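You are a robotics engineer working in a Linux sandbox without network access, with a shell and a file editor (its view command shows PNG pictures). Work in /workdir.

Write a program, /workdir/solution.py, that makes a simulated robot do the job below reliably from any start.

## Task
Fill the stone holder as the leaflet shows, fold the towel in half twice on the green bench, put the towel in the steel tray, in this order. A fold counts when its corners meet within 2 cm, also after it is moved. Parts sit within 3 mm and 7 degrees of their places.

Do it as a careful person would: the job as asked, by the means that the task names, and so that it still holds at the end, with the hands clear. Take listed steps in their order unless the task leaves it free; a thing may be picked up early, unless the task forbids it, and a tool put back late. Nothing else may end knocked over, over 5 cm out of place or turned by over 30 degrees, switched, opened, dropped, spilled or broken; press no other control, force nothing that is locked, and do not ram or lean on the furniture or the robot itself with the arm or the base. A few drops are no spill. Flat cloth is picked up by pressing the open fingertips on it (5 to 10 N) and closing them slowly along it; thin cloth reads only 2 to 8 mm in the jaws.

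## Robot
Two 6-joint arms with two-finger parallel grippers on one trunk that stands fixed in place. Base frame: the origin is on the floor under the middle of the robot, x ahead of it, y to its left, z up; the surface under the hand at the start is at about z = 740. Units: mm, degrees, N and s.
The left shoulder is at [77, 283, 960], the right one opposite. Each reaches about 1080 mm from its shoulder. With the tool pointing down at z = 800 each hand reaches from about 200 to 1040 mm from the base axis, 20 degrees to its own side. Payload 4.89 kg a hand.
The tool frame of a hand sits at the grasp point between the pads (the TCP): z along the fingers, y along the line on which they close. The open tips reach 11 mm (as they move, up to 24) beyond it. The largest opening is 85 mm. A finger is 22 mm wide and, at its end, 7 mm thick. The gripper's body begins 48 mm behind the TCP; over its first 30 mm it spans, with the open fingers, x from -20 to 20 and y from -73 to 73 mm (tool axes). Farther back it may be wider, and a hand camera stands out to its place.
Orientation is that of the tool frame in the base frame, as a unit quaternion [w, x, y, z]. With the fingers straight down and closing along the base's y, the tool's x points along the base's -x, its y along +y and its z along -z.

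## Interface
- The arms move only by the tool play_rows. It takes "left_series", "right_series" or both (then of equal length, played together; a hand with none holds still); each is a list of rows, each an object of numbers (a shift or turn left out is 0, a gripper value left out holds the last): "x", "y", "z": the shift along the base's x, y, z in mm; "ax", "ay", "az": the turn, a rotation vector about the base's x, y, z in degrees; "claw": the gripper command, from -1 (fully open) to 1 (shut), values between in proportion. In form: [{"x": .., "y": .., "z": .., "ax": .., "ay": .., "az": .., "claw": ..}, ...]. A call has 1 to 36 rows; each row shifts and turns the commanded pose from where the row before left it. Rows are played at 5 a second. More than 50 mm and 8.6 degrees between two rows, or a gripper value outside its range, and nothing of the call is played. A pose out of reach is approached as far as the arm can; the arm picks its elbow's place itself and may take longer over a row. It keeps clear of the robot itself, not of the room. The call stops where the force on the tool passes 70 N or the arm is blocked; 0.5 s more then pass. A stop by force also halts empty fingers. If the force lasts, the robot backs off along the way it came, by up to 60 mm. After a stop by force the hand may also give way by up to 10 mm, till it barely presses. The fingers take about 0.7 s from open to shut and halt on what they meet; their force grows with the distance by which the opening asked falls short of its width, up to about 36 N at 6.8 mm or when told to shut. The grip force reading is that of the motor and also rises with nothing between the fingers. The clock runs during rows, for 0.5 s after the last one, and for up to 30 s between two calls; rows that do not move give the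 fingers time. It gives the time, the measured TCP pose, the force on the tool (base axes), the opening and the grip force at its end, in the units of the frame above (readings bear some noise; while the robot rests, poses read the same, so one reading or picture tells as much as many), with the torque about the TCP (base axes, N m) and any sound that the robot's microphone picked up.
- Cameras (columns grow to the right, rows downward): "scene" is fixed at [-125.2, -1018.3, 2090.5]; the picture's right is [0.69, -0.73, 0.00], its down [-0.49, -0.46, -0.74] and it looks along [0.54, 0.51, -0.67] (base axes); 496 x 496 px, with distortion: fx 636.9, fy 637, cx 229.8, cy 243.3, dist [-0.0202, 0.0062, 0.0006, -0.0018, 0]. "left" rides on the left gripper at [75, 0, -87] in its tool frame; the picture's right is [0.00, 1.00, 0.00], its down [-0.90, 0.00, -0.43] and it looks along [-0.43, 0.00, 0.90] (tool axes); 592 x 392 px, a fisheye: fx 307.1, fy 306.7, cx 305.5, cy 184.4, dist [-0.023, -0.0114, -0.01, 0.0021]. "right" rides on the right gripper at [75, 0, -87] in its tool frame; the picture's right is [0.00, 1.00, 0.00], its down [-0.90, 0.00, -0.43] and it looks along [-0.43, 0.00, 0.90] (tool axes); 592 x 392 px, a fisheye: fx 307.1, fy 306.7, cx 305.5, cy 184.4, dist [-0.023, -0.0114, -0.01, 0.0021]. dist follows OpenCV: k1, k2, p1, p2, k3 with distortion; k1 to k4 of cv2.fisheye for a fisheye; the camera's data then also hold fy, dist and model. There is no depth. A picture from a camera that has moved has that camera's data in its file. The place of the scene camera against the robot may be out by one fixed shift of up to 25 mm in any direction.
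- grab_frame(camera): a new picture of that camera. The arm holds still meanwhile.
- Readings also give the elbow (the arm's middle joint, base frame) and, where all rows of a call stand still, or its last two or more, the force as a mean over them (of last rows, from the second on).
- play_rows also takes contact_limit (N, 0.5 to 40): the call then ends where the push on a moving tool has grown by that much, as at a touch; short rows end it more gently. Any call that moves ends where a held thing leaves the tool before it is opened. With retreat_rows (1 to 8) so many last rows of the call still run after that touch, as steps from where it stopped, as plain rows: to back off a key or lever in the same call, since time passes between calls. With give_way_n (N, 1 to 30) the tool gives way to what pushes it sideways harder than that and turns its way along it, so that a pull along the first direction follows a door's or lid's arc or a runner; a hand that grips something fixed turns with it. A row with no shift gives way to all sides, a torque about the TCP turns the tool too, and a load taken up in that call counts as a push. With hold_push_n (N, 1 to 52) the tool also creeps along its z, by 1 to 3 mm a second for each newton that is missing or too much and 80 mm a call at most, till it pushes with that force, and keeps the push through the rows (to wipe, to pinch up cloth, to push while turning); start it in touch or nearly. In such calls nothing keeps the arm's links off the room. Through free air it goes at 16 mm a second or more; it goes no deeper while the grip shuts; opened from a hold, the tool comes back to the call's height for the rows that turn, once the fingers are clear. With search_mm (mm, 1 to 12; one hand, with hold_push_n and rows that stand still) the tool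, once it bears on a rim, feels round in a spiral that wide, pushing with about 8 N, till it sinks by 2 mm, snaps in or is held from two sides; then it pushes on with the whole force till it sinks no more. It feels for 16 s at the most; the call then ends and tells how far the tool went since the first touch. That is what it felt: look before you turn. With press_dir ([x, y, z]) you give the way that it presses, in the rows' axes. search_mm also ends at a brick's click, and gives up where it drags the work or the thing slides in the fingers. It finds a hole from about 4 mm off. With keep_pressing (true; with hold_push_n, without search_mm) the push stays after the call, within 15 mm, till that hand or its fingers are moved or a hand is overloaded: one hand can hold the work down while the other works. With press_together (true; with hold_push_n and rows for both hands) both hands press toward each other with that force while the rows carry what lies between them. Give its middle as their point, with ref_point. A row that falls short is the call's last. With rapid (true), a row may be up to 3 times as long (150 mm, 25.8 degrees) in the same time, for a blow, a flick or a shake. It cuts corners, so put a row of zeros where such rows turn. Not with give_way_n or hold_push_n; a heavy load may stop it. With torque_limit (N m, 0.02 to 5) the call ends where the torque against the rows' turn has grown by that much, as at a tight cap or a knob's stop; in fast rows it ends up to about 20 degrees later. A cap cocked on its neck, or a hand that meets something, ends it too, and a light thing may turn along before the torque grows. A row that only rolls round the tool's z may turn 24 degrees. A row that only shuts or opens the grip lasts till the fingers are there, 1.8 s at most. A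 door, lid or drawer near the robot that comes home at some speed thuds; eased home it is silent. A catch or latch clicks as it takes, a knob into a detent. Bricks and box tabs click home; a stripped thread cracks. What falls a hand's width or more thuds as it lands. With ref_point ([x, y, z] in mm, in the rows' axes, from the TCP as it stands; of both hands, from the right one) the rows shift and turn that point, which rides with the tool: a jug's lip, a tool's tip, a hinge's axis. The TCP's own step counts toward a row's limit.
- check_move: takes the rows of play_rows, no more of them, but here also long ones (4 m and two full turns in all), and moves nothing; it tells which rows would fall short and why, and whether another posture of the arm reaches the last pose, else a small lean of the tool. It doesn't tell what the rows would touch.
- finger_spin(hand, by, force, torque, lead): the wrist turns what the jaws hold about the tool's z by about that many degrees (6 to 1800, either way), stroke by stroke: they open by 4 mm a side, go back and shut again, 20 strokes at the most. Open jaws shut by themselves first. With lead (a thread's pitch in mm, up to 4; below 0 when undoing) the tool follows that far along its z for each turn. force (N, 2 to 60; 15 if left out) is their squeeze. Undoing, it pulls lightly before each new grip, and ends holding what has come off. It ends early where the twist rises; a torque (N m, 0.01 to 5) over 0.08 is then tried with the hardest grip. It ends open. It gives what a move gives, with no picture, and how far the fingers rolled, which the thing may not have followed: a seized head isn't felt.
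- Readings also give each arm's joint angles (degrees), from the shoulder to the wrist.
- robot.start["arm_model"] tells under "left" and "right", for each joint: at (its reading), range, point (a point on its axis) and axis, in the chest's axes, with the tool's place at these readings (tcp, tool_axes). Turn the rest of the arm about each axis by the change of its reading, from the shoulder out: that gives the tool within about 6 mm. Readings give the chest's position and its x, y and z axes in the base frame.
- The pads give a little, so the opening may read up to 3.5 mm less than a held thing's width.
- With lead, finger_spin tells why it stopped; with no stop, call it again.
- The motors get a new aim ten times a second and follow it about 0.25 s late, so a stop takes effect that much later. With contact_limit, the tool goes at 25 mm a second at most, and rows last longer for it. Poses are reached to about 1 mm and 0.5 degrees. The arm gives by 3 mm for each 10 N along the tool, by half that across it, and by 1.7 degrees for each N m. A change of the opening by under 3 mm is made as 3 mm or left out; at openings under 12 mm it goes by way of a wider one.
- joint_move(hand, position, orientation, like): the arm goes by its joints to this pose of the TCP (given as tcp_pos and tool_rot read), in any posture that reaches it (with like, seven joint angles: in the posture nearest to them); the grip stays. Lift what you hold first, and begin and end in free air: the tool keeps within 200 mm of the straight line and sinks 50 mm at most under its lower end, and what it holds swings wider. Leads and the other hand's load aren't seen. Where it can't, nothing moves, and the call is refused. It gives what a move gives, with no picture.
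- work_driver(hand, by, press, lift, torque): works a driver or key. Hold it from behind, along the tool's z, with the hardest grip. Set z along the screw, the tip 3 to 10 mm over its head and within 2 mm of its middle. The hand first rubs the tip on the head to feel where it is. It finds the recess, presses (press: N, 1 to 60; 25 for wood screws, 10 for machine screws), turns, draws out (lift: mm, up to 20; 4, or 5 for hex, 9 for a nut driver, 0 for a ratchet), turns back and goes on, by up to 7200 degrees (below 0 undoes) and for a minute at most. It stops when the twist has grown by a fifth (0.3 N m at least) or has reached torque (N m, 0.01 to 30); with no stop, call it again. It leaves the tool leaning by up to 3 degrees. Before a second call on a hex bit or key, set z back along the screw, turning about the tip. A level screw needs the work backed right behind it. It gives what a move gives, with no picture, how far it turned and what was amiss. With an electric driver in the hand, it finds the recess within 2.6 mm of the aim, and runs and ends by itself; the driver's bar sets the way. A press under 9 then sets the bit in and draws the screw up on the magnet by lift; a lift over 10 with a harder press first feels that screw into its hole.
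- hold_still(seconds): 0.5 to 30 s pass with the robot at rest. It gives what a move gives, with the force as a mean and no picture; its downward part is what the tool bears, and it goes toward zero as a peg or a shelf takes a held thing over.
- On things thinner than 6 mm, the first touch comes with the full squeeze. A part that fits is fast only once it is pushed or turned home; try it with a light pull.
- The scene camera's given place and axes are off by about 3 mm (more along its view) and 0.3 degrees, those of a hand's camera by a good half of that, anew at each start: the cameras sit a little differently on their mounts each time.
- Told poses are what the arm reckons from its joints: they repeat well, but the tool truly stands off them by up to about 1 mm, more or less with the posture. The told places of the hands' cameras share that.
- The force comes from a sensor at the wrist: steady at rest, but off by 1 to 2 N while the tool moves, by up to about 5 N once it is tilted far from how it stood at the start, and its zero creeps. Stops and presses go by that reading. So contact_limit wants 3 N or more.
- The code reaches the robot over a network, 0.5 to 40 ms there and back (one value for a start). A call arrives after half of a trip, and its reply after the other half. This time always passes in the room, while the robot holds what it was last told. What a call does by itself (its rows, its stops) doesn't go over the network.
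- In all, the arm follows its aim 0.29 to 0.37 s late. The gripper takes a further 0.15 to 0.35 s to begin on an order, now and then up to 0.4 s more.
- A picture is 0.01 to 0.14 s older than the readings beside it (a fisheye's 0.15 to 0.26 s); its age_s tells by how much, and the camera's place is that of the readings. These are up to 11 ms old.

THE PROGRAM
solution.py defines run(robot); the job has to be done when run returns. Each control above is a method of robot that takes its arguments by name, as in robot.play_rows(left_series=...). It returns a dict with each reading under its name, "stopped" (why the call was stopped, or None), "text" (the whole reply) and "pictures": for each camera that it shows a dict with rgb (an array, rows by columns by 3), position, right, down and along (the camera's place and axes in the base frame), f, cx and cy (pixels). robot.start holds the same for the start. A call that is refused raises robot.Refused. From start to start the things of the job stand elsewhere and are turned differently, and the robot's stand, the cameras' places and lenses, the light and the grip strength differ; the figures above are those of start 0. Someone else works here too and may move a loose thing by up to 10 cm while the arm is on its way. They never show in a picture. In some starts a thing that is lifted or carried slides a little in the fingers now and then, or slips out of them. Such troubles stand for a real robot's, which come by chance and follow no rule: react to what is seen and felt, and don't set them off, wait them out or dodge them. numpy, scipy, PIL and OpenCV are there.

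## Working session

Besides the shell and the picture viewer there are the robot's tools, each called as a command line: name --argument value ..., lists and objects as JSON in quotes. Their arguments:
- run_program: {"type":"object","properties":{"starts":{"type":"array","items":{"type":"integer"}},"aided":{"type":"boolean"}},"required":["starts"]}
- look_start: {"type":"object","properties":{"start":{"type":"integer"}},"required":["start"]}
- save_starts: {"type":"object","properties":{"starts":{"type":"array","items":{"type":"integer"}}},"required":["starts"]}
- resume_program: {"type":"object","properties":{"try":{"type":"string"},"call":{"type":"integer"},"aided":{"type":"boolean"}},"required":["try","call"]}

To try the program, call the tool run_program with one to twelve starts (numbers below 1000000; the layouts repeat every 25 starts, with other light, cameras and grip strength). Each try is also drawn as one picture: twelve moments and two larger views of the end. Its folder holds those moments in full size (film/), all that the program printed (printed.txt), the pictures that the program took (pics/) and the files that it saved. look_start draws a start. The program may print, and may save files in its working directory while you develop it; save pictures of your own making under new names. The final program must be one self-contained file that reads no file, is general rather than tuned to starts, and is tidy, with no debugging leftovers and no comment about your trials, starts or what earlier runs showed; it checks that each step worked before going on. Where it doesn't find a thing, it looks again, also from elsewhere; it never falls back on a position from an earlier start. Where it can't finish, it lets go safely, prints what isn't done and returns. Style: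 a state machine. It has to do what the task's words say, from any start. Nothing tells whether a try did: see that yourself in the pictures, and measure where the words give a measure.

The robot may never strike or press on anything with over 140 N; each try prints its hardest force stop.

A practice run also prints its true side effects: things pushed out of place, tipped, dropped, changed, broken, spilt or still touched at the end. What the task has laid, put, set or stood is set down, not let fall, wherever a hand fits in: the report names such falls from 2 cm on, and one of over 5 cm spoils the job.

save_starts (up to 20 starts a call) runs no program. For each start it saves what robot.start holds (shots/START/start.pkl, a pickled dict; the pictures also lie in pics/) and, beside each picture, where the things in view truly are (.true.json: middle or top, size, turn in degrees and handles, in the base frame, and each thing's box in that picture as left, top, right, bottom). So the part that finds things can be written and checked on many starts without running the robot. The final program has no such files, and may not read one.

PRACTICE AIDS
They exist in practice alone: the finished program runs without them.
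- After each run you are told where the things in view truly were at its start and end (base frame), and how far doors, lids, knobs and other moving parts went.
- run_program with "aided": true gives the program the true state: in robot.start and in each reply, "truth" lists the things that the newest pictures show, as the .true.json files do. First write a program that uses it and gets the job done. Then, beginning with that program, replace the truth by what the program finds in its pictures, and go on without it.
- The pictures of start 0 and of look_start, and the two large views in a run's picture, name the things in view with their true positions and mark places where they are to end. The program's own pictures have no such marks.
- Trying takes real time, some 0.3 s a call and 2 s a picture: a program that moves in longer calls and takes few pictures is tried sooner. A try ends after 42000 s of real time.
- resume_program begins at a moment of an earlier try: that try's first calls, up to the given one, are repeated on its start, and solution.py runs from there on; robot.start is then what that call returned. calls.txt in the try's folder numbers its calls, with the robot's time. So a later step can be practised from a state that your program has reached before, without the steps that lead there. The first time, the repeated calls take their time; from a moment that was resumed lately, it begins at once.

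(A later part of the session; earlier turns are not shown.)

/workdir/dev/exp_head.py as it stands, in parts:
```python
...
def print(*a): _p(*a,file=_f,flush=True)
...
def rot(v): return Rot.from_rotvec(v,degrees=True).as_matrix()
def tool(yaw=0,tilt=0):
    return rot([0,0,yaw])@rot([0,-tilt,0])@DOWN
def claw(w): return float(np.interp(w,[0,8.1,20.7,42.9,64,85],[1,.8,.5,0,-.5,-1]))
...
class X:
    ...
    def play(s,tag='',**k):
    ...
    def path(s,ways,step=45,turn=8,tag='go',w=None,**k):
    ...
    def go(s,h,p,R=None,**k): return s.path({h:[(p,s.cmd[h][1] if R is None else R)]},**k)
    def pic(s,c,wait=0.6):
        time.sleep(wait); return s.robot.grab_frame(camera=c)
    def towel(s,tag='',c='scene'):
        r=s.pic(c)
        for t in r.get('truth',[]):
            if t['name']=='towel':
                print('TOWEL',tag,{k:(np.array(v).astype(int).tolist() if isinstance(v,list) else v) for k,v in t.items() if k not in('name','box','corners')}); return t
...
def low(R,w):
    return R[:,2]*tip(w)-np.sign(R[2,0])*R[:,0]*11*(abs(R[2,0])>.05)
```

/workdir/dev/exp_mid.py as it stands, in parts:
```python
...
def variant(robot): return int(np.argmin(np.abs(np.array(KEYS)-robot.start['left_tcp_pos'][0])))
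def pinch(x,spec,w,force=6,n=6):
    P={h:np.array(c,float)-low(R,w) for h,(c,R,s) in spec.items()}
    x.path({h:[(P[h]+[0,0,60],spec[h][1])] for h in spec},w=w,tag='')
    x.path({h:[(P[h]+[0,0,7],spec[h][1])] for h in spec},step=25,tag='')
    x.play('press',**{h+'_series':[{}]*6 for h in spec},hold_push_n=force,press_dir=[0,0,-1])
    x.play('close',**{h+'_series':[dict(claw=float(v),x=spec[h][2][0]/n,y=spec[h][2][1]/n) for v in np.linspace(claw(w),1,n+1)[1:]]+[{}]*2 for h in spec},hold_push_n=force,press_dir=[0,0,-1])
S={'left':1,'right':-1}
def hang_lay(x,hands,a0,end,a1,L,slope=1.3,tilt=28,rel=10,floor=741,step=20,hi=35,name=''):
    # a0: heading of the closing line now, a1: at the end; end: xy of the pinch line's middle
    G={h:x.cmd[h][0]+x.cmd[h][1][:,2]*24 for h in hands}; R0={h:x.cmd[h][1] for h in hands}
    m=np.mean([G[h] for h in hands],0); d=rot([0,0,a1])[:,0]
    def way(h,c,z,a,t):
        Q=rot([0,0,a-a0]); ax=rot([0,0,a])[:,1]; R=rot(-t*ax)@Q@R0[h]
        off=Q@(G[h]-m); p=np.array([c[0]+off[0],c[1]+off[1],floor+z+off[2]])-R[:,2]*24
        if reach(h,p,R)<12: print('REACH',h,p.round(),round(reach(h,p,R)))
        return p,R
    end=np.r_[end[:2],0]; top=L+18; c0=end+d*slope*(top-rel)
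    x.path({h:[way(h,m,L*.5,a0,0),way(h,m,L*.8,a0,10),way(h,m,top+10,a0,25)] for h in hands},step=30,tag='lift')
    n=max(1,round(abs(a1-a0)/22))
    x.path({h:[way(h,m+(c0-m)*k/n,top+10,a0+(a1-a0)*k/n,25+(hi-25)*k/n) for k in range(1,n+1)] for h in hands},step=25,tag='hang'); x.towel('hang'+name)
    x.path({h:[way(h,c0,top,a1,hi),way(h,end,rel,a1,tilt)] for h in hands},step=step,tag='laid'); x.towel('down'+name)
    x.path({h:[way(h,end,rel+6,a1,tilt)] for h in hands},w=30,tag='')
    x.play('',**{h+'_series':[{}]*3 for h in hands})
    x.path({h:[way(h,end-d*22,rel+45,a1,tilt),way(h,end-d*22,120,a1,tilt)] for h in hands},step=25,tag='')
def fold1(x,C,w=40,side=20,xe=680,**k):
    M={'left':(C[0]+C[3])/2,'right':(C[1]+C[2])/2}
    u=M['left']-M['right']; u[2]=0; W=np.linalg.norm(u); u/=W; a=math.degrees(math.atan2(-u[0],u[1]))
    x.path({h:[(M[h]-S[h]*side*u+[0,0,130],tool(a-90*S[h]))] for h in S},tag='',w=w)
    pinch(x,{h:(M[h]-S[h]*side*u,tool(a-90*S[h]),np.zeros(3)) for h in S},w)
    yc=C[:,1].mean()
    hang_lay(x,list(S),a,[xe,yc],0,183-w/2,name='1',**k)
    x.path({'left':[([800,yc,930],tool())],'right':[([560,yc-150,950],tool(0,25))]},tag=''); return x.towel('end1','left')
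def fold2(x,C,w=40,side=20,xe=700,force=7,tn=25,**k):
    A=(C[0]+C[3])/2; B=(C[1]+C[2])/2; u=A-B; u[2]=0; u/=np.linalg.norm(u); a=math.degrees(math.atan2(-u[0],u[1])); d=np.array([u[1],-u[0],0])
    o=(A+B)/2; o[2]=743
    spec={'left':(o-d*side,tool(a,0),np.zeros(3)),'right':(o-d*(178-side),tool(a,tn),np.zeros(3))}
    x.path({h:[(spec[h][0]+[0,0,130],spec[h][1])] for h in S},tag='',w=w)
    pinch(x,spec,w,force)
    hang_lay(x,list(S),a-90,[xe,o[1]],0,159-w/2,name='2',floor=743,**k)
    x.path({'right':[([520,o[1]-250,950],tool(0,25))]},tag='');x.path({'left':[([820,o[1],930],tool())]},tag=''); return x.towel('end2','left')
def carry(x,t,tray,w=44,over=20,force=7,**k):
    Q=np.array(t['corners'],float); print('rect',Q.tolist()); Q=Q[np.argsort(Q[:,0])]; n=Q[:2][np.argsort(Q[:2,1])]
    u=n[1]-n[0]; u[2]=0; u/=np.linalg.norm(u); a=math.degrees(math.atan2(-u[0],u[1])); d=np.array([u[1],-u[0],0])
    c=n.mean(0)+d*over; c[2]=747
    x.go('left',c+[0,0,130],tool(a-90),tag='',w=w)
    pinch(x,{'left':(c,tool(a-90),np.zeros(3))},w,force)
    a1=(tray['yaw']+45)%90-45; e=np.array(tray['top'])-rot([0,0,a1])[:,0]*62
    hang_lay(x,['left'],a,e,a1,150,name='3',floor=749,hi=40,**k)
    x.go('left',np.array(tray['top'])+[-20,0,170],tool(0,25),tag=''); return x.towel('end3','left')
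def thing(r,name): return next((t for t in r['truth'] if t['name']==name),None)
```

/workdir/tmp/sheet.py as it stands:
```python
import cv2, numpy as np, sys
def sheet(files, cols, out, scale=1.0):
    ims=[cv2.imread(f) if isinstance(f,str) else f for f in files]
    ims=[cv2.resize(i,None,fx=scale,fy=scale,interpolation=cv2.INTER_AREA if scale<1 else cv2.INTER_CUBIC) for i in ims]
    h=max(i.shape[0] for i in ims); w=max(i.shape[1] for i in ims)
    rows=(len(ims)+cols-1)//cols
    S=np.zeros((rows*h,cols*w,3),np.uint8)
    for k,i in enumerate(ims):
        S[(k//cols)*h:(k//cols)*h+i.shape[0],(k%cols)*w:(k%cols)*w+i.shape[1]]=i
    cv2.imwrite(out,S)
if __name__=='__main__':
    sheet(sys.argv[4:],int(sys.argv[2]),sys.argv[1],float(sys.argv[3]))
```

```bash
cd /workdir; cat > dev/exp_p2.py <<'EOF'
def corners(x,c='scene'):
    r=x.pic(c,0.3); t=thing(r,'towel')
    if t is None: t=thing(x.pic('left',0),'towel')
    return np.array(t['own_corners'])
def iron(x):
    C=corners(x); xe=C[:,0].mean()-35; Y={'left':min(C[0,1],C[3,1])-28,'right':max(C[1,1],C[2,1])+28}
    need=max(0,318-56-(Y['left']-Y['right']))/2+3
    R={h:tool(-90*S[h]) for h in S}
    x.path({h:[([xe,Y[h],860],R[h]),([xe,Y[h],773],R[h])] for h in S},w=22,tag='')
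    k=dict(hold_push_n=7,press_dir=[0,0,-1]); n=int(need/8)+1
    x.play('',**{h+'_series':[{}]*5+[dict(y=S[h]*need/n)]*n+[{}] for h in S},**k)
    x.path({h:[(x.cmd[h][0]+[0,0,60],R[h])] for h in S},tag='')
    x.go('right',[700,-150,900],tag='')
def trial(x,w=40,force=7,steps=4,side=20,last=0,yaw=0,tilt=0,shift=0):
    C=corners(x); R=tool(yaw,tilt); h='left'; c=C.mean(0); c[0]-=side; c[2]=743
    P=c-low(R,w)
    x.go(h,P+[0,0,60],R,w=w,tag=''); x.go(h,P+[0,0,6],R,tag='')
    k=dict(hold_push_n=force,press_dir=[0,0,-1])
    x.play('',left_series=[{}]*8,**k)
    ws=list(np.linspace(w,13,steps+1)[1:])+[last] if steps else [last]
    x.play('',left_series=[dict(claw=claw(v)) for v in ws]+[{}]*2,**k); a=(x.r['left_width'],x.r['left_grip_force'])
    C1=corners(x)
    x.go(h,x.cmd[h][0]+[0,0,45],step=12,tag=''); b=(x.r['left_width'],x.r['left_grip_force']); C2=corners(x); x.pic('left',0)
    span=lambda C:(int(C[0,1]-C[1,1]),int(C[3,1]-C[2,1]))
    print('T',dict(w=w,f=force,st=steps,side=side,last=last,tilt=tilt),a,b,span(C),span(C1),span(C2))
    x.go(h,P+[0,0,12],step=15,tag=''); x.play('',left_series=[dict(claw=claw(50))]+[{}]*2)
    x.go(h,P+[0,0,70],tag=''); iron(x)
EOF
cat dev/exp_head.py dev/exp_mid.py dev/exp_p2.py > solution.py; cat >> solution.py <<'EOF'
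def run(robot):
    x=X(robot); t=x.towel('start'); C=np.array(t['own_corners']); fold1(x,C,tilt=18,slope=1.25)
    x.go('right',[700,-150,900],tool(90),tag='')
    V=[dict(),dict(w=60,steps=6),dict(force=15),dict(w=60,steps=6,force=15),dict(last=3),dict(steps=0),dict(side=8),dict(w=80,steps=7,force=10)]
    i=variant(robot)
    for k in range(6): trial(x,**V[(k+2*i)%8])
EOF
```

```text
(no output)
```

run_program --starts '[6,31,56,81]' --aided true

```text
start 6: the program ran to its end; ended at 210 s after 119 calls; force stops 0; side effects: none; picture: runs/014_start6/film.png
truly, at the start (base frame, mm): coarse water stone middle [720.0, -101.0, 765.0], turned -85.0 degrees; medium water stone middle [722.0, -172.0, 765.0], turned -106.0 degrees; fine water stone middle [773.0, -241.0, 765.0], turned -79.0 degrees; leather strop middle [753.0, -305.0, 763.0], turned -100.0 degrees; long slip stone middle [829.0, -379.0, 762.0], turned 56.0 degrees; short slip stone middle [682.0, -367.0, 762.0], turned -128.0 degrees; rubbing stone middle [699.0, 555.0, 767.0], turned 157.0 degrees; polishing bar middle [706.0, 342.0, 770.0], turned 109.0 degrees; honing oil flask middle [745.0, 397.0, 790.0], turned 76.0 degrees; towel middle [855.0, 130.0, 742.0], its own corners [[678.0, 286.0, 741.0], [678.0, -26.0, 741.0], [1033.0, -25.0, 741.0], [1033.0, 286.0, 742.0]], 96% lying open; green bench top [985.0, 130.0, 740.0], turned -90.0 degrees; cloth tray top [934.0, 474.0, 744.0], turned -68.0 degrees
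truly, at the end (base frame, mm): coarse water stone middle [720.0, -101.0, 765.0], turned -85.0 degrees; medium water stone middle [722.0, -172.0, 765.0], turned -106.0 degrees; fine water stone middle [773.0, -241.0, 765.0], turned -79.0 degrees; leather strop middle [753.0, -305.0, 763.0], turned -100.0 degrees; long slip stone middle [829.0, -379.0, 762.0], turned 56.0 degrees; short slip stone middle [682.0, -367.0, 762.0], turned -128.0 degrees; polishing bar middle [706.0, 342.0, 770.0], turned 109.0 degrees; towel middle [819.0, 133.0, 752.0], its own corners [[920.0, 150.0, 741.0], [928.0, 125.0, 742.0], [937.0, 138.0, 746.0], [921.0, 154.0, 744.0]], 28% lying open; green bench top [985.0, 130.0, 740.0], turned -90.0 degrees; cloth tray top [934.0, 474.0, 744.0], turned -68.0 degrees; steel tray middle [934.0, 474.0, 751.0], turned -68.0 degrees

start 31: the program ran to its end; ended at 199 s after 119 calls; force stops 0; side effects: none; picture: runs/014_start31/film.png
truly, at the start (base frame, mm): coarse water stone middle [720.0, -101.0, 765.0], turned -85.0 degrees; medium water stone middle [722.0, -172.0, 765.0], turned -106.0 degrees; fine water stone middle [773.0, -241.0, 765.0], turned -79.0 degrees; leather strop middle [753.0, -305.0, 763.0], turned -100.0 degrees; long slip stone middle [829.0, -379.0, 762.0], turned 56.0 degrees; short slip stone middle [682.0, -367.0, 762.0], turned -128.0 degrees; rubbing stone middle [699.0, 555.0, 767.0], turned 157.0 degrees; polishing bar middle [706.0, 342.0, 770.0], turned 109.0 degrees; honing oil flask middle [745.0, 397.0, 790.0], turned 76.0 degrees; towel middle [855.0, 130.0, 742.0], its own corners [[678.0, 286.0, 741.0], [678.0, -26.0, 741.0], [1033.0, -25.0, 741.0], [1033.0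, 286.0, 742.0]], 96% lying open; green bench top [985.0, 130.0, 740.0], turned -90.0 degrees; cloth tray top [934.0, 474.0, 744.0], turned -68.0 degrees; steel tray middle [934.0, 474.0, 751.0], turned -68.0 degrees
truly, at the end (base frame, mm): coarse water stone middle [720.0, -101.0, 765.0], turned -85.0 degrees; medium water stone middle [722.0, -172.0, 765.0], turned -106.0 degrees; fine water stone middle [773.0, -241.0, 765.0], turned -79.0 degrees; leather strop middle [753.0, -305.0, 763.0], turned -100.0 degrees; long slip stone middle [829.0, -379.0, 762.0], turned 56.0 degrees; short slip stone middle [682.0, -367.0, 762.0], turned -128.0 degrees; rubbing stone middle [699.0, 555.0, 767.0], turned 157.0 degrees; polishing bar middle [706.0, 342.0, 770.0], turned 109.0 degrees; honing oil flask middle [745.0, 397.0, 790.0], turned 76.0 degrees; towel middle [809.0, 131.0, 748.0], its own corners [[910.0, 199.0, 741.0], [917.0, 86.0, 742.0], [921.0, 119.0, 741.0], [911.0, 185.0, 751.0]], 35% lying open; green bench top [985.0, 130.0, 740.0], turned -90.0 degrees; cloth tray top [934.0, 474.0, 744.0], turned -68.0 degrees; steel tray middle [934.0, 474.0, 751.0], turned -68.0 degrees

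start 56: the program ran to its end; ended at 209 s after 119 calls; force stops 0; side effects: none; picture: runs/014_start56/film.png
truly, at the start (base frame, mm): coarse water stone middle [720.0, -101.0, 765.0], turned -85.0 degrees; medium water stone middle [722.0, -172.0, 765.0], turned -106.0 degrees; fine water stone middle [773.0, -241.0, 765.0], turned -79.0 degrees; leather strop middle [753.0, -305.0, 763.0], turned -100.0 degrees; long slip stone middle [829.0, -379.0, 762.0], turned 56.0 degrees; short slip stone middle [682.0, -367.0, 762.0], turned -128.0 degrees; rubbing stone middle [699.0, 555.0, 767.0], turned 157.0 degrees; polishing bar middle [706.0, 342.0, 770.0], turned 109.0 degrees; honing oil flask middle [745.0, 397.0, 790.0], turned 76.0 degrees; towel middle [855.0, 130.0, 742.0], its own corners [[678.0, 286.0, 741.0], [678.0, -26.0, 741.0], [1033.0, -25.0, 741.0], [1033.0, 286.0, 742.0]], 96% lying open; green bench top [985.0, 130.0, 740.0], turned -90.0 degrees; cloth tray top [934.0, 474.0, 744.0], turned -68.0 degrees
truly, at the end (base frame, mm): coarse water stone middle [720.0, -101.0, 765.0], turned -85.0 degrees; medium water stone middle [722.0, -172.0, 765.0], turned -106.0 degrees; fine water stone middle [773.0, -241.0, 765.0], turned -79.0 degrees; leather strop middle [753.0, -305.0, 763.0], turned -100.0 degrees; long slip stone middle [829.0, -379.0, 762.0], turned 56.0 degrees; short slip stone middle [682.0, -367.0, 762.0], turned -128.0 degrees; rubbing stone middle [699.0, 555.0, 767.0], turned 157.0 degrees; polishing bar middle [706.0, 342.0, 770.0], turned 109.0 degrees; honing oil flask middle [745.0, 397.0, 790.0], turned 76.0 degrees; towel middle [831.0, 131.0, 747.0], its own corners [[942.0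, 191.0, 741.0], [940.0, 93.0, 741.0], [944.0, 81.0, 744.0], [941.0, 198.0, 743.0]], 36% lying open; green bench top [985.0, 130.0, 740.0], turned -90.0 degrees; cloth tray top [934.0, 474.0, 744.0], turned -68.0 degrees; steel tray middle [934.0, 474.0, 751.0], turned -68.0 degrees

start 81: the program ran to its end; ended at 216 s after 119 calls; force stops 0; side effects: none; picture: runs/014_start81/film.png
truly, at the start (base frame, mm): coarse water stone middle [720.0, -101.0, 765.0], turned -85.0 degrees; medium water stone middle [722.0, -172.0, 765.0], turned -106.0 degrees; fine water stone middle [773.0, -241.0, 765.0], turned -79.0 degrees; leather strop middle [753.0, -305.0, 763.0], turned -100.0 degrees; long slip stone middle [829.0, -379.0, 762.0], turned 56.0 degrees; short slip stone middle [682.0, -367.0, 762.0], turned -128.0 degrees; rubbing stone middle [699.0, 555.0, 767.0], turned 157.0 degrees; polishing bar middle [706.0, 342.0, 770.0], turned 109.0 degrees; honing oil flask middle [745.0, 397.0, 790.0], turned 76.0 degrees; towel middle [855.0, 130.0, 742.0], its own corners [[678.0, 286.0, 741.0], [678.0, -26.0, 741.0], [1033.0, -25.0, 741.0], [1033.0, 286.0, 742.0]], 96% lying open; green bench top [985.0, 130.0, 740.0], turned -90.0 degrees; cloth tray top [934.0, 474.0, 744.0], turned -68.0 degrees
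truly, at the end (base frame, mm): coarse water stone middle [718.0, -102.0, 765.0], turned -85.0 degrees; medium water stone middle [722.0, -172.0, 765.0], turned -106.0 degrees; fine water stone middle [773.0, -241.0, 765.0], turned -79.0 degrees; leather strop middle [753.0, -305.0, 763.0], turned -100.0 degrees; long slip stone middle [829.0, -379.0, 762.0], turned 56.0 degrees; short slip stone middle [682.0, -367.0, 762.0], turned -128.0 degrees; rubbing stone middle [699.0, 555.0, 767.0], turned 157.0 degrees; towel middle [815.0, 146.0, 752.0], its own corners [[916.0, 137.0, 741.0], [910.0, 119.0, 741.0], [928.0, 130.0, 741.0], [918.0, 140.0, 747.0]], 28% lying open; green bench top [985.0, 130.0, 740.0], turned -90.0 degrees; cloth tray top [934.0, 474.0, 744.0], turned -68.0 degrees; steel tray middle [934.0, 474.0, 751.0], turned -68.0 degrees
```

```bash
cd /workdir; grep -hE "^(T |STOP|SHORT)" runs/014*/log.txt | sed -e "s/'//g; s/, /,/g" | cut -c1-130 | sort
```

```text
SHORT left 10.0 [892. 142. 811.] gles: [11.8,32.8,0.0,83.7,116.6,90.0,-77.8]
SHORT left 10.0 [899. 140. 812.] gles: [11.7,32.7,0.0,83.9,116.7,90.0,-78.4]
SHORT left 73.0 [880. 157. 773.] s)
SHORT left 75.0 [891. 122. 773.] 0 mm and 0.0 degrees)
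SHORT left 76.0 [907. 163. 773.] .0 mm and 0.0 degrees)
SHORT left 77.0 [888. 124. 773.] 0 mm and 0.0 degrees)
SHORT left 78.0 [876. 167. 773.] d 0.0 degrees)
SHORT left 78.0 [887. 203. 773.] and 0.0 degrees)
SHORT left 79.0 [883. 109. 773.] d 0.0 degrees)
SHORT left 8.0 [868. 137. 811.] gles: [11.7,32.8,0.0,83.7,116.6,90.0,-77.9]
SHORT left 8.0 [883. 134. 811.] gles: [11.8,33.1,0.0,83.3,116.3,90.1,-78.3]
SHORT left 80.0 [893. 188. 773.] degrees)
SHORT left 81.0 [854. 227. 773.] degrees)
SHORT left 82.0 [865. 241. 773.] 5.0 mm and 0.0 degrees)
SHORT left 82.0 [868. 193. 773.] egrees)
SHORT left 82.0 [869. 184. 773.] 0 mm and 0.0 degrees)
SHORT left 82.0 [882. 141. 773.] 0 mm and 0.0 degrees)
SHORT left 83.0 [852. 228. 773.] nd 0.0 degrees)
SHORT left 83.0 [875. 180. 773.] d 0.0 degrees)
SHORT left 83.0 [875. 180. 773.] degrees)
SHORT left 83.0 [881. 152. 773.] d 0.0 degrees)
SHORT left 85.0 [867. 193. 773.] egrees)
SHORT left 87.0 [857. 223. 773.]  degrees)
SHORT left 9.0 [824. 131. 811.] gles: [11.6,33.2,0.0,83.8,116.9,89.8,-78.3]
SHORT left 9.0 [843. 137. 811.] gles: [11.7,33.2,0.0,83.7,116.5,90.2,-78.2]
SHORT right 100.0 [867.  82. 773.] egrees)
SHORT right 100.0 [869.  82. 773.] 0 mm and 0.0 degrees)
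SHORT right 103.0 [868.  91. 773.] egrees)
SHORT right 106.0 [886.  72. 773.] and 0.0 degrees)
SHORT right 110.0 [875. 104. 773.] d 0.0 degrees)
SHORT right 111.0 [875. 104. 773.] degrees)
SHORT right 112.0 [893.  76. 773.] degrees)
SHORT right 123.0 [876. 130. 773.] d 0.0 degrees)
SHORT right 123.0 [881. 123. 773.] d 0.0 degrees)
SHORT right 134.0 [880. 147. 773.] s)
SHORT right 139.0 [907. 121. 773.] .0 mm and 0.0 degrees)
SHORT right 145.0 [882. 160. 773.] 0 mm and 0.0 degrees)
SHORT right 149.0 [888. 150. 773.] 0 mm and 0.0 degrees)
SHORT right 160.0 [883. 158. 773.] d 0.0 degrees)
SHORT right 162.0 [892. 166. 773.] 0 mm and 0.0 degrees)
SHORT right 84.0 [852.  53. 773.] nd 0.0 degrees)
SHORT right 84.0 [865.  23. 773.] 5.0 mm and 0.0 degrees)
SHORT right 88.0 [854.  67. 773.] degrees)
SHORT right 89.0 [857.  67. 773.]  degrees)
STOP stopped in row 4 (left hand): the held thing left the tool; the commanded pose is now the measured one
T {w: 40,f: 15,st: 4,side: 20,last: 0,tilt: 0} (2.0,36.8) (2.0,37.5) (124,93) (80,51) (77,29)
T {w: 40,f: 15,st: 4,side: 20,last: 0,tilt: 0} (2.5,27.6) (2.5,27.5) (318,317) (279,278) (281,260)
T {w: 40,f: 15,st: 4,side: 20,last: 0,tilt: 0} (4.8,11.6) (4.5,8.7) (247,232) (204,189) (179,164)
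T {w: 40,f: 7,st: 0,side: 20,last: 0,tilt: 0} (0.0,19.0) (0.0,19.8) (208,158) (176,131) (178,131)
T {w: 40,f: 7,st: 0,side: 20,last: 0,tilt: 0} (3.6,42.1) (3.6,42.5) (45,34) (18,0) (3,-3)
T {w: 40,f: 7,st: 0,side: 20,last: 0,tilt: 0} (4.5,39.3) (4.5,39.2) (314,308) (286,284) (261,259)
T {w: 40,f: 7,st: 4,side: 20,last: 0,tilt: 0} (2.4,36.3) (2.0,37.1) (227,220) (191,181) (168,160)
T {w: 40,f: 7,st: 4,side: 20,last: 0,tilt: 0} (2.7,9.4) (2.7,9.4) (318,318) (286,280) (287,255)
T {w: 40,f: 7,st: 4,side: 20,last: 0,tilt: 0} (2.8,4.7) (1.0,39.0) (187,195) (164,174) (167,179)
T {w: 40,f: 7,st: 4,side: 20,last: 3,tilt: 0} (3.8,5.3) (3.5,4.2) (318,318) (285,281) (267,263)
T {w: 40,f: 7,st: 4,side: 20,last: 3,tilt: 0} (3.9,4.3) (3.9,4.0) (101,89) (59,46) (24,8)
T {w: 40,f: 7,st: 4,side: 20,last: 3,tilt: 0} (5.1,6.5) (3.6,1.9) (249,212) (214,177) (204,153)
T {w: 40,f: 7,st: 4,side: 8,last: 0,tilt: 0} (2.4,36.7) (2.4,37.1) (318,318) (286,282) (287,257)
T {w: 40,f: 7,st: 4,side: 8,last: 0,tilt: 0} (26.0,0.5) (26.0,0.1) (180,132) (180,132) (180,132)
T {w: 40,f: 7,st: 4,side: 8,last: 0,tilt: 0} (5.6,6.6) (5.6,6.5) (316,316) (286,286) (265,265)
T {w: 60,f: 15,st: 6,side: 20,last: 0,tilt: 0} (3.9,6.5) (3.6,5.9) (182,167) (111,95) (80,60)
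T {w: 60,f: 15,st: 6,side: 20,last: 0,tilt: 0} (4.8,5.3) (3.2,37.2) (86,37) (30,-3) (-4,-5)
T {w: 60,f: 15,st: 6,side: 20,last: 0,tilt: 0} (5.5,5.6) (3.6,27.8) (315,310) (256,228) (244,216)
T {w: 60,f: 7,st: 6,side: 20,last: 0,tilt: 0} (1.5,36.5) (1.5,37.2) (171,160) (110,94) (119,85)
T {w: 60,f: 7,st: 6,side: 20,last: 0,tilt: 0} (10.5,40.7) (10.5,39.5) (318,317) (263,258) (239,225)
T {w: 60,f: 7,st: 6,side: 20,last: 0,tilt: 0} (3.1,12.0) (3.1,11.8) (168,182) (100,106) (64,73)
T {w: 80,f: 10,st: 7,side: 20,last: 0,tilt: 0} (4.5,38.5) (4.5,39.3) (275,275) (183,183) (153,154)
T {w: 80,f: 10,st: 7,side: 20,last: 0,tilt: 0} (4.8,2.7) (2.1,27.8) (180,132) (89,46) (61,17)
T {w: 80,f: 10,st: 7,side: 20,last: 0,tilt: 0} (4.8,9.3) (4.8,8.2) (316,315) (229,214) (199,183)
```

```bash
cd /workdir; python - <<'EOF'
import sys,glob,cv2; sys.path.insert(0,'tmp')
from sheet import sheet
fs=[]
for s in(6,31,56,81):
    L=sorted(glob.glob(f'runs/014_start{s}/pics/*left.png')); fs+=L[1:4]
print(fs)
sheet([cv2.imread(f)[60:360,120:480] for f in fs],3,'tmp/a.png',1.0)
EOF
```

```text
['runs/014_start6/pics/019_left.png', 'runs/014_start6/pics/030_left.png', 'runs/014_start6/pics/049_left.png', 'runs/014_start31/pics/019_left.png', 'runs/014_start31/pics/030_left.png', 'runs/014_start31/pics/050_left.png', 'runs/014_start56/pics/019_left.png', 'runs/014_start56/pics/030_left.png', 'runs/014_start56/pics/049_left.png', 'runs/014_start81/pics/019_left.png', 'runs/014_start81/pics/030_left.png', 'runs/014_start81/pics/050_left.png']
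```

View /workdir/tmp/a.png

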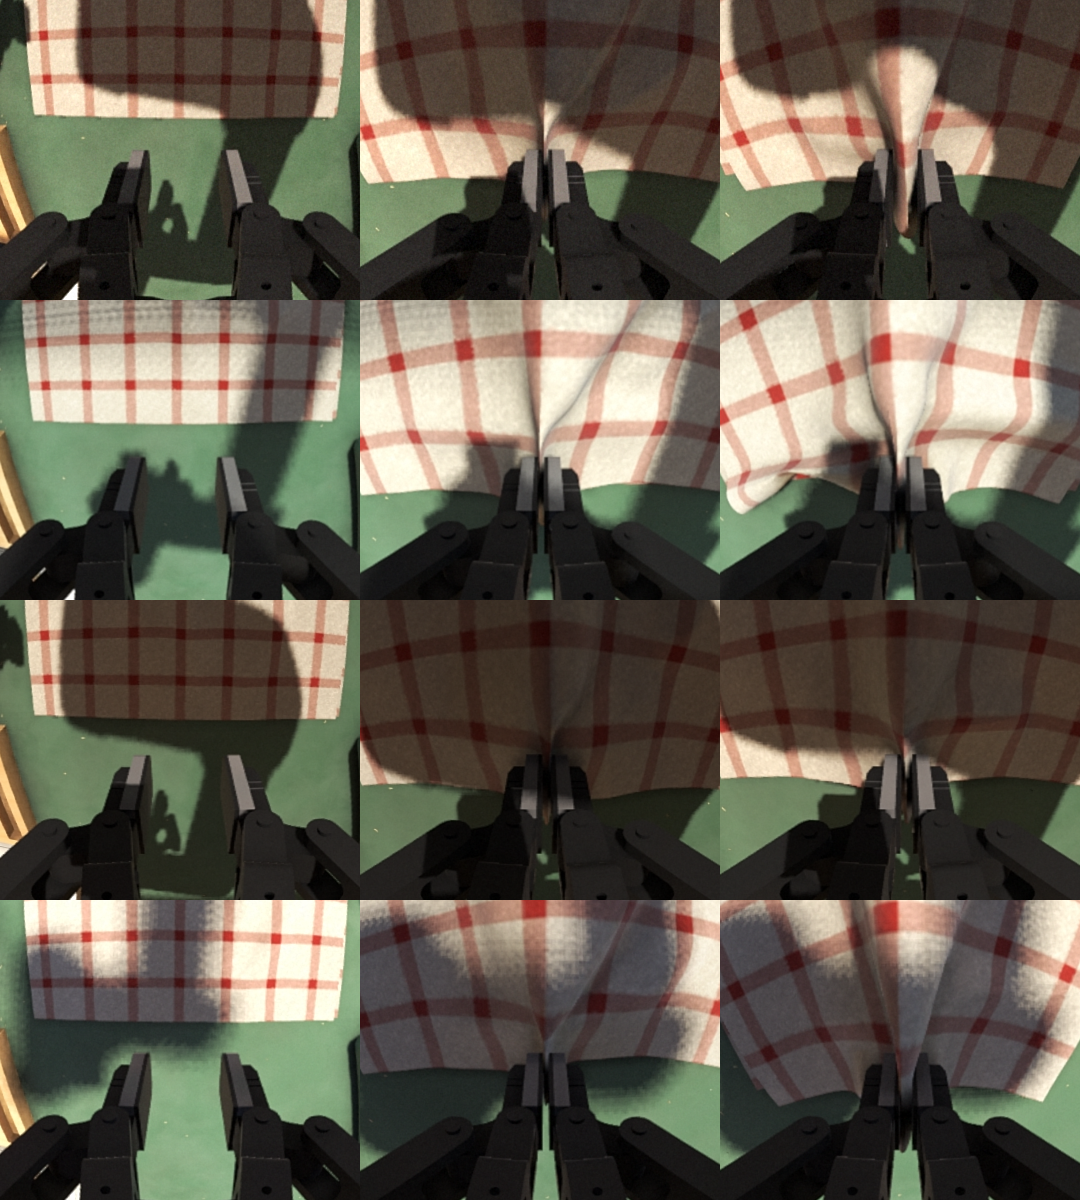

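```bash
cd /workdir
python - <<'EOF'
s=open('dev/exp_mid.py').read()
a=s.index('def pinch'); b=s.index("S={'left'")
s=s[:a]+'''def pinch(x,spec,w,force=6,last=0):
    P={h:np.array(c,float)-low(R,w) for h,(c,R,s) in spec.items()}
    x.path({h:[(P[h]+[0,0,60],spec[h][1])] for h in spec},w=w,tag='')
    x.path({h:[(P[h]+[0,0,7],spec[h][1])] for h in spec},step=25,tag='')
    x.play('press',**{h+'_series':[{}]*6 for h in spec},hold_push_n=force,press_dir=[0,0,-1])
    ws=list(np.linspace(w,13,round((w-13)/7)+1))+[last]
    x.play('close',**{h+'_series':[dict(claw=claw(v),x=spec[h][2][0]*(p-v)/w,y=spec[h][2][1]*(p-v)/w) for p,v in zip(ws,ws[1:])]+[{}]*2 for h in spec},hold_push_n=force,press_dir=[0,0,-1])
'''+s[b:]
s=s.replace("force=7,tn=25,**k","force=7,tn=25,last=0,**k").replace("pinch(x,spec,w,force)","pinch(x,spec,w,force,last); x.towel('pinch2','left')")
s=s.replace("def carry(x,t,tray,w=44,over=20,force=7,**k):","def carry(x,t,tray,w=44,over=20,force=7,last=0,lean=0,shift=0,**k):")
s=s.replace("pinch(x,{'left':(c,tool(a-90),np.zeros(3))},w,force)","pinch(x,{'left':(c,rot(-lean*u)@tool(a-90),d*shift*w/2)},w,force,last); x.towel('pinch3','left')")
s=s.replace("tag='hang'); x.towel('hang'+name)","tag='hang'); x.towel('hang'+name); print('W',[x.r[h+'_width'] for h in hands])")
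open('dev/exp_mid.py','w').write(s)
EOF
cat > dev/tl.py <<'EOF'
import sys,re,numpy as np,os
for d in sys.argv[1:]:
    out=[d[5:]]
    for l in open(d+'/log.txt'):
        if l.startswith('{'): out.append(l.strip().replace("'",'').replace(' ',''))
        elif l.startswith('close'): out.append('w'+re.search(r' w (\S+)',l)[1])
        elif l.startswith('W '): out.append(l.strip().replace(' ',''))
        elif l.startswith(('SHORT','REACH','STOP')): out.append(l[:28].strip())
        elif l.startswith('TOWEL'):
            tag=l.split()[1]; t=eval(l[l.index('{'):]); C=np.array(t['own_corners'],float)
            D=np.linalg.norm(C[:,None]-C[None],axis=2)
            if tag=='end1': out.append(f"E1={max(D[0,3],D[1,2]):.0f}")
            elif tag in('hang2','hang3','down2','down3','pinch3'): out.append(f"{tag}={D.max():.0f}")
            elif tag in('end2','end3'): out.append(f"\n   {tag.upper()}={D.max():.0f} top{t['top_z']:.0f} open{t['lies_open']} {(C-C[0]*[1,1,0]-[0,0,740]).astype(int).tolist()}".replace(', ',','))
    print(*out)
EOF
cat dev/exp_head.py dev/exp_mid.py > solution.py; cat >> solution.py <<'EOF'
def run(robot):
    x=X(robot); t=x.towel('start'); C=np.array(t['own_corners']); tray=thing(robot.start,'cloth tray')
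    v,u=[(dict(w=60,last=3),dict(last=3)),(dict(w=76,last=3),dict(last=3,lean=8,shift=-1,over=18)),(dict(w=60),dict(lean=8,shift=-1,over=18)),(dict(w=76),dict(w=60,over=28)),
      (dict(w=50,last=3),dict(w=60,over=28,last=3)),(dict(w=68,last=3,force=12),dict(last=3,lean=8,shift=1,over=18))][variant(robot)]
    print(v,u); t=fold1(x,C,tilt=18,slope=1.25); t=fold2(x,np.array(t['own_corners']),tilt=25,**v)
    C=np.array(t['own_corners'])
    if np.ptp(C,axis=0).max()<35: carry(x,t,tray,slope=1.15,tilt=22,**u)
EOF
```

```text
(no output)
```

run_program --starts '[6,31,56,81,106,131]' --aided true

```text
start 6: the program ran to its end; ended at 95 s after 49 calls; force stops 0; side effects: none; picture: runs/015_start6/film.png
truly, at the start (base frame, mm): coarse water stone middle [720.0, -101.0, 765.0], turned -85.0 degrees; medium water stone middle [722.0, -172.0, 765.0], turned -106.0 degrees; fine water stone middle [773.0, -241.0, 765.0], turned -79.0 degrees; leather strop middle [753.0, -305.0, 763.0], turned -100.0 degrees; long slip stone middle [829.0, -379.0, 762.0], turned 56.0 degrees; short slip stone middle [682.0, -367.0, 762.0], turned -128.0 degrees; rubbing stone middle [699.0, 555.0, 767.0], turned 157.0 degrees; polishing bar middle [706.0, 342.0, 770.0], turned 109.0 degrees; honing oil flask middle [745.0, 397.0, 790.0], turned 76.0 degrees; towel middle [855.0, 130.0, 742.0], its own corners [[678.0, 286.0, 741.0], [678.0, -26.0, 741.0], [1033.0, -25.0, 741.0], [1033.0, 286.0, 742.0]], 96% lying open; green bench top [985.0, 130.0, 740.0], turned -90.0 degrees; cloth tray top [934.0, 474.0, 744.0], turned -68.0 degrees
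truly, at the end (base frame, mm): coarse water stone middle [720.0, -101.0, 765.0], turned -85.0 degrees; medium water stone middle [722.0, -172.0, 765.0], turned -106.0 degrees; fine water stone middle [773.0, -241.0, 765.0], turned -79.0 degrees; leather strop middle [753.0, -305.0, 763.0], turned -100.0 degrees; long slip stone middle [829.0, -379.0, 762.0], turned 56.0 degrees; short slip stone middle [682.0, -367.0, 762.0], turned -128.0 degrees; rubbing stone middle [699.0, 555.0, 767.0], turned 157.0 degrees; polishing bar middle [706.0, 342.0, 770.0], turned 109.0 degrees; honing oil flask middle [745.0, 397.0, 790.0], turned 76.0 degrees; towel middle [937.0, 467.0, 749.0], its own corners [[1002.0, 573.0, 745.0], [983.0, 567.0, 748.0], [950.0, 578.0, 745.0], [999.0, 519.0, 745.0]], 28% lying open; green bench top [985.0, 130.0, 740.0], turned -90.0 degrees; cloth tray top [934.0, 474.0, 744.0], turned -68.0 degrees; steel tray middle [934.0, 474.0, 751.0], turned -68.0 degrees

start 31: the program ran to its end; ended at 102 s after 49 calls; force stops 0; side effects: none; picture: runs/015_start31/film.png
truly, at the start (base frame, mm): coarse water stone middle [720.0, -101.0, 765.0], turned -85.0 degrees; medium water stone middle [722.0, -172.0, 765.0], turned -106.0 degrees; fine water stone middle [773.0, -241.0, 765.0], turned -79.0 degrees; leather strop middle [753.0, -305.0, 763.0], turned -100.0 degrees; long slip stone middle [829.0, -379.0, 762.0], turned 56.0 degrees; short slip stone middle [682.0, -367.0, 762.0], turned -128.0 degrees; rubbing stone middle [699.0, 555.0, 767.0], turned 157.0 degrees; polishing bar middle [706.0, 342.0, 770.0], turned 109.0 degrees; honing oil flask middle [745.0, 397.0, 790.0], turned 76.0 degrees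; towel middle [855.0, 130.0, 742.0], its own corners [[678.0, 286.0, 741.0], [678.0, -26.0, 741.0], [1033.0, -25.0, 741.0], [1033.0, 286.0, 742.0]], 96% lying open; green bench top [985.0, 130.0, 740.0], turned -90.0 degrees; cloth tray top [934.0, 474.0, 744.0], turned -68.0 degrees; steel tray middle [934.0, 474.0, 751.0], turned -68.0 degrees
truly, at the end (base frame, mm): coarse water stone middle [720.0, -101.0, 765.0], turned -85.0 degrees; medium water stone middle [722.0, -172.0, 765.0], turned -106.0 degrees; fine water stone middle [773.0, -241.0, 765.0], turned -79.0 degrees; leather strop middle [753.0, -305.0, 763.0], turned -100.0 degrees; long slip stone middle [829.0, -379.0, 762.0], turned 56.0 degrees; short slip stone middle [682.0, -367.0, 762.0], turned -128.0 degrees; rubbing stone middle [699.0, 555.0, 767.0], turned 157.0 degrees; polishing bar middle [706.0, 342.0, 770.0], turned 109.0 degrees; honing oil flask middle [745.0, 397.0, 790.0], turned 76.0 degrees; towel middle [949.0, 473.0, 761.0], its own corners [[910.0, 403.0, 746.0], [912.0, 399.0, 745.0], [960.0, 529.0, 748.0], [970.0, 527.0, 750.0]], 21% lying open; green bench top [985.0, 130.0, 740.0], turned -90.0 degrees; cloth tray top [934.0, 474.0, 744.0], turned -68.0 degrees; steel tray middle [934.0, 474.0, 751.0], turned -68.0 degrees

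start 56: the program ran to its end; ended at 100 s after 49 calls; force stops 0; side effects: none; picture: runs/015_start56/film.png
truly, at the start (base frame, mm): coarse water stone middle [720.0, -101.0, 765.0], turned -85.0 degrees; medium water stone middle [722.0, -172.0, 765.0], turned -106.0 degrees; fine water stone middle [773.0, -241.0, 765.0], turned -79.0 degrees; leather strop middle [753.0, -305.0, 763.0], turned -100.0 degrees; long slip stone middle [829.0, -379.0, 762.0], turned 56.0 degrees; short slip stone middle [682.0, -367.0, 762.0], turned -128.0 degrees; rubbing stone middle [699.0, 555.0, 767.0], turned 157.0 degrees; polishing bar middle [706.0, 342.0, 770.0], turned 109.0 degrees; honing oil flask middle [745.0, 397.0, 790.0], turned 76.0 degrees; towel middle [855.0, 130.0, 742.0], its own corners [[678.0, 286.0, 741.0], [678.0, -26.0, 741.0], [1033.0, -25.0, 741.0], [1033.0, 286.0, 742.0]], 96% lying open; green bench top [985.0, 130.0, 740.0], turned -90.0 degrees; cloth tray top [934.0, 474.0, 744.0], turned -68.0 degrees
truly, at the end (base frame, mm): coarse water stone middle [720.0, -101.0, 765.0], turned -85.0 degrees; medium water stone middle [722.0, -172.0, 765.0], turned -106.0 degrees; fine water stone middle [773.0, -241.0, 765.0], turned -79.0 degrees; leather strop middle [753.0, -305.0, 763.0], turned -100.0 degrees; long slip stone middle [829.0, -379.0, 762.0], turned 56.0 degrees; short slip stone middle [682.0, -367.0, 762.0], turned -128.0 degrees; rubbing stone middle [699.0, 555.0, 767.0], turned 157.0 degrees; polishing bar middle [706.0, 342.0, 770.0], turned 109.0 degrees; honing oil flask middle [745.0, 397.0, 790.0], turned 76.0 degrees; towel middle [931.0, 473.0, 753.0], its own corners [[998.0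, 573.0, 745.0], [962.0, 582.0, 746.0], [950.0, 587.0, 745.0], [934.0, 518.0, 745.0]], 26% lying open; green bench top [985.0, 130.0, 740.0], turned -90.0 degrees; cloth tray top [934.0, 474.0, 744.0], turned -68.0 degrees; steel tray middle [934.0, 474.0, 751.0], turned -68.0 degrees

start 81: the program ran to its end; ended at 66 s after 33 calls; force stops 0; side effects: none; picture: runs/015_start81/film.png
truly, at the start (base frame, mm): coarse water stone middle [720.0, -101.0, 765.0], turned -85.0 degrees; medium water stone middle [722.0, -172.0, 765.0], turned -106.0 degrees; fine water stone middle [773.0, -241.0, 765.0], turned -79.0 degrees; leather strop middle [753.0, -305.0, 763.0], turned -100.0 degrees; long slip stone middle [829.0, -379.0, 762.0], turned 56.0 degrees; short slip stone middle [682.0, -367.0, 762.0], turned -128.0 degrees; rubbing stone middle [699.0, 555.0, 767.0], turned 157.0 degrees; polishing bar middle [706.0, 342.0, 770.0], turned 109.0 degrees; honing oil flask middle [745.0, 397.0, 790.0], turned 76.0 degrees; towel middle [855.0, 130.0, 742.0], its own corners [[678.0, 286.0, 741.0], [678.0, -26.0, 741.0], [1033.0, -25.0, 741.0], [1033.0, 286.0, 742.0]], 96% lying open; green bench top [985.0, 130.0, 740.0], turned -90.0 degrees; cloth tray top [934.0, 474.0, 744.0], turned -68.0 degrees
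truly, at the end (base frame, mm): coarse water stone middle [720.0, -101.0, 765.0], turned -85.0 degrees; medium water stone middle [722.0, -172.0, 765.0], turned -106.0 degrees; fine water stone middle [773.0, -241.0, 765.0], turned -79.0 degrees; leather strop middle [753.0, -305.0, 763.0], turned -100.0 degrees; long slip stone middle [829.0, -379.0, 762.0], turned 56.0 degrees; short slip stone middle [682.0, -367.0, 762.0], turned -128.0 degrees; rubbing stone middle [699.0, 555.0, 767.0], turned 157.0 degrees; polishing bar middle [706.0, 342.0, 770.0], turned 109.0 degrees; honing oil flask middle [745.0, 397.0, 790.0], turned 76.0 degrees; towel middle [744.0, 130.0, 745.0], its own corners [[831.0, 209.0, 741.0], [834.0, 207.0, 744.0], [823.0, 217.0, 743.0], [748.0, 189.0, 742.0]], 27% lying open; green bench top [985.0, 130.0, 740.0], turned -90.0 degrees; cloth tray top [934.0, 474.0, 744.0], turned -68.0 degrees; steel tray middle [934.0, 474.0, 751.0], turned -68.0 degrees

start 106: the program ran to its end; ended at 65 s after 33 calls; force stops 0; side effects: none; picture: runs/015_start106/film.png
truly, at the start (base frame, mm): coarse water stone middle [720.0, -101.0, 765.0], turned -85.0 degrees; medium water stone middle [722.0, -172.0, 765.0], turned -106.0 degrees; fine water stone middle [773.0, -241.0, 765.0], turned -79.0 degrees; leather strop middle [753.0, -305.0, 763.0], turned -100.0 degrees; long slip stone middle [829.0, -379.0, 762.0], turned 56.0 degrees; short slip stone middle [682.0, -367.0, 762.0], turned -128.0 degrees; rubbing stone middle [698.0, 555.0, 767.0], turned 158.0 degrees; polishing bar middle [706.0, 342.0, 770.0], turned 109.0 degrees; honing oil flask middle [745.0, 397.0, 790.0], turned 76.0 degrees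; towel middle [855.0, 131.0, 742.0], its own corners [[678.0, 286.0, 741.0], [678.0, -26.0, 741.0], [1033.0, -24.0, 741.0], [1033.0, 286.0, 742.0]], 96% lying open; green bench top [985.0, 130.0, 740.0], turned -90.0 degrees; cloth tray top [934.0, 474.0, 744.0], turned -68.0 degrees; steel tray middle [934.0, 474.0, 751.0], turned -68.0 degrees
truly, at the end (base frame, mm): coarse water stone middle [720.0, -101.0, 765.0], turned -85.0 degrees; medium water stone middle [722.0, -172.0, 765.0], turned -106.0 degrees; fine water stone middle [773.0, -241.0, 765.0], turned -79.0 degrees; leather strop middle [753.0, -305.0, 763.0], turned -100.0 degrees; long slip stone middle [829.0, -379.0, 762.0], turned 56.0 degrees; short slip stone middle [682.0, -367.0, 762.0], turned -128.0 degrees; rubbing stone middle [698.0, 555.0, 767.0], turned 158.0 degrees; polishing bar middle [706.0, 342.0, 770.0], turned 109.0 degrees; honing oil flask middle [745.0, 397.0, 790.0], turned 76.0 degrees; towel middle [770.0, 109.0, 748.0], its own corners [[816.0, 139.0, 741.0], [878.0, 92.0, 743.0], [850.0, 204.0, 746.0], [829.0, 213.0, 741.0]], 29% lying open; green bench top [985.0, 130.0, 740.0], turned -90.0 degrees; cloth tray top [934.0, 474.0, 744.0], turned -68.0 degrees; steel tray middle [934.0, 474.0, 751.0], turned -68.0 degrees

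start 131: the program ran to its end; ended at 98 s after 49 calls; force stops 0; side effects: none; picture: runs/015_start131/film.png
truly, at the start (base frame, mm): coarse water stone middle [720.0, -101.0, 765.0], turned -85.0 degrees; medium water stone middle [722.0, -172.0, 765.0], turned -106.0 degrees; fine water stone middle [773.0, -241.0, 765.0], turned -79.0 degrees; leather strop middle [753.0, -305.0, 763.0], turned -100.0 degrees; long slip stone middle [829.0, -379.0, 762.0], turned 56.0 degrees; short slip stone middle [682.0, -367.0, 762.0], turned -128.0 degrees; rubbing stone middle [699.0, 555.0, 767.0], turned 157.0 degrees; polishing bar middle [706.0, 342.0, 770.0], turned 109.0 degrees; honing oil flask middle [745.0, 397.0, 790.0], turned 76.0 degrees; towel middle [855.0, 130.0, 742.0], its own corners [[678.0, 286.0, 741.0], [678.0, -26.0, 741.0], [1033.0, -25.0, 741.0], [1033.0, 286.0, 742.0]], 96% lying open; green bench top [985.0, 130.0, 740.0], turned -90.0 degrees; cloth tray top [934.0, 474.0, 744.0], turned -68.0 degrees
truly, at the end (base frame, mm): coarse water stone middle [720.0, -101.0, 765.0], turned -85.0 degrees; medium water stone middle [722.0, -172.0, 765.0], turned -106.0 degrees; fine water stone middle [773.0, -241.0, 765.0], turned -79.0 degrees; leather strop middle [753.0, -305.0, 763.0], turned -100.0 degrees; long slip stone middle [829.0, -379.0, 762.0], turned 56.0 degrees; short slip stone middle [682.0, -367.0, 762.0], turned -128.0 degrees; rubbing stone middle [699.0, 555.0, 767.0], turned 157.0 degrees; polishing bar middle [706.0, 342.0, 770.0], turned 109.0 degrees; honing oil flask middle [745.0, 397.0, 790.0], turned 76.0 degrees; towel middle [750.0, 134.0, 744.0], its own corners [[831.0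, 225.0, 741.0], [824.0, 220.0, 746.0], [816.0, 223.0, 746.0], [811.0, 230.0, 741.0]], 27% lying open; green bench top [985.0, 130.0, 740.0], turned -90.0 degrees; cloth tray top [934.0, 474.0, 744.0], turned -68.0 degrees; steel tray middle [934.0, 474.0, 751.0], turned -68.0 degrees
```

```bash
cd /workdir; python dev/tl.py runs/015*
```

```text
015_start106 {w:50,last:3}{w:60,over:28,last:3} w2.4 w2.4 W[2.4,2.4] E1=7 w10.4 w4.8 hang2=142 W[9.9,4.5] down2=130 
   END2=131 top771 open0.29 [[0,0,1],[62,-47,3],[34,65,6],[13,74,1]]
015_start131 {w:68,last:3,force:12}{last:3,lean:8,shift:1,over:18} w2.7 w2.7 W[2.7,2.7] E1=5 w5.4 w10.9 SHORT left 8.0 [860. 194. 91 hang2=23 W[4.8,4.1] down2=21 
   END2=19 top756 open0.26 [[0,0,1],[-7,-4,5],[-7,-1,7],[-18,7,1]] w3.1 pinch3=20 STOP stopped in row 5 (left hang3=21 W[2.4] down3=21 
   END3=21 top760 open0.27 [[0,0,1],[-7,-5,6],[-15,-2,6],[-20,5,1]]
015_start31 {w:76,last:3}{last:3,lean:8,shift:-1,over:18} w2.9 w2.9 W[2.9,2.9] E1=5 w9.1 w5.1 hang2=25 W[6.1,4.4] down2=26 
   END2=26 top762 open0.25 [[0,0,1],[6,-2,4],[1,5,5],[-17,10,1]] w10.4 pinch3=25 hang3=148 W[10.1] down3=140 
   END3=141 top811 open0.21 [[0,0,6],[2,-4,5],[50,126,8],[60,124,10]]
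015_start56 {w:60}{lean:8,shift:-1,over:18} w2.8 w2.4 W[2.8,2.4] E1=5 w4.5 w4.9 hang2=48 W[4.5,3.8] down2=22 
   END2=22 top756 open0.27 [[0,0,1],[-14,13,5],[-13,17,6],[-19,12,1]] w8.8 pinch3=29 hang3=28 W[5.6] down3=84 
   END3=84 top780 open0.26 [[0,0,5],[-36,9,6],[-48,14,5],[-64,-55,5]]
015_start6 {w:60,last:3}{last:3} w2.4 w2.4 W[2.4,2.4] E1=6 w4.8 w4.8 hang2=17 W[4.5,3.9] down2=13 
   END2=12 top758 open0.26 [[0,0,2],[0,-6,5],[0,0,7],[-8,2,1]] w5.1 pinch3=14 hang3=51 W[4.5] down3=77 
   END3=77 top772 open0.28 [[0,0,5],[-19,-6,8],[-52,5,5],[-3,-54,5]]
015_start81 {w:76}{w:60,over:28} w2.4 w2.4 W[2.4,2.4] E1=5 w9.2 w5.3 hang2=41 W[3.6,4.4] down2=88 
   END2=88 top771 open0.27 [[0,0,1],[3,-2,4],[-8,8,3],[-83,-20,2]]
```

```bash
cd /workdir; python - <<'EOF'
import sys,glob,cv2; sys.path.insert(0,'tmp')
from sheet import sheet
fs=[]
for s in(6,56,131,31):
    L=sorted(glob.glob(f'runs/015_start{s}/pics/*left.png')); fs+=[L[3],L[4],L[5]]
print(fs[:3])
sheet([cv2.imread(f)[0:300,80:520] for f in fs],3,'tmp/a.png',1.0)
EOF
```

```text
['runs/015_start6/pics/040_left.png', 'runs/015_start6/pics/047_left.png', 'runs/015_start6/pics/060_left.png']
```

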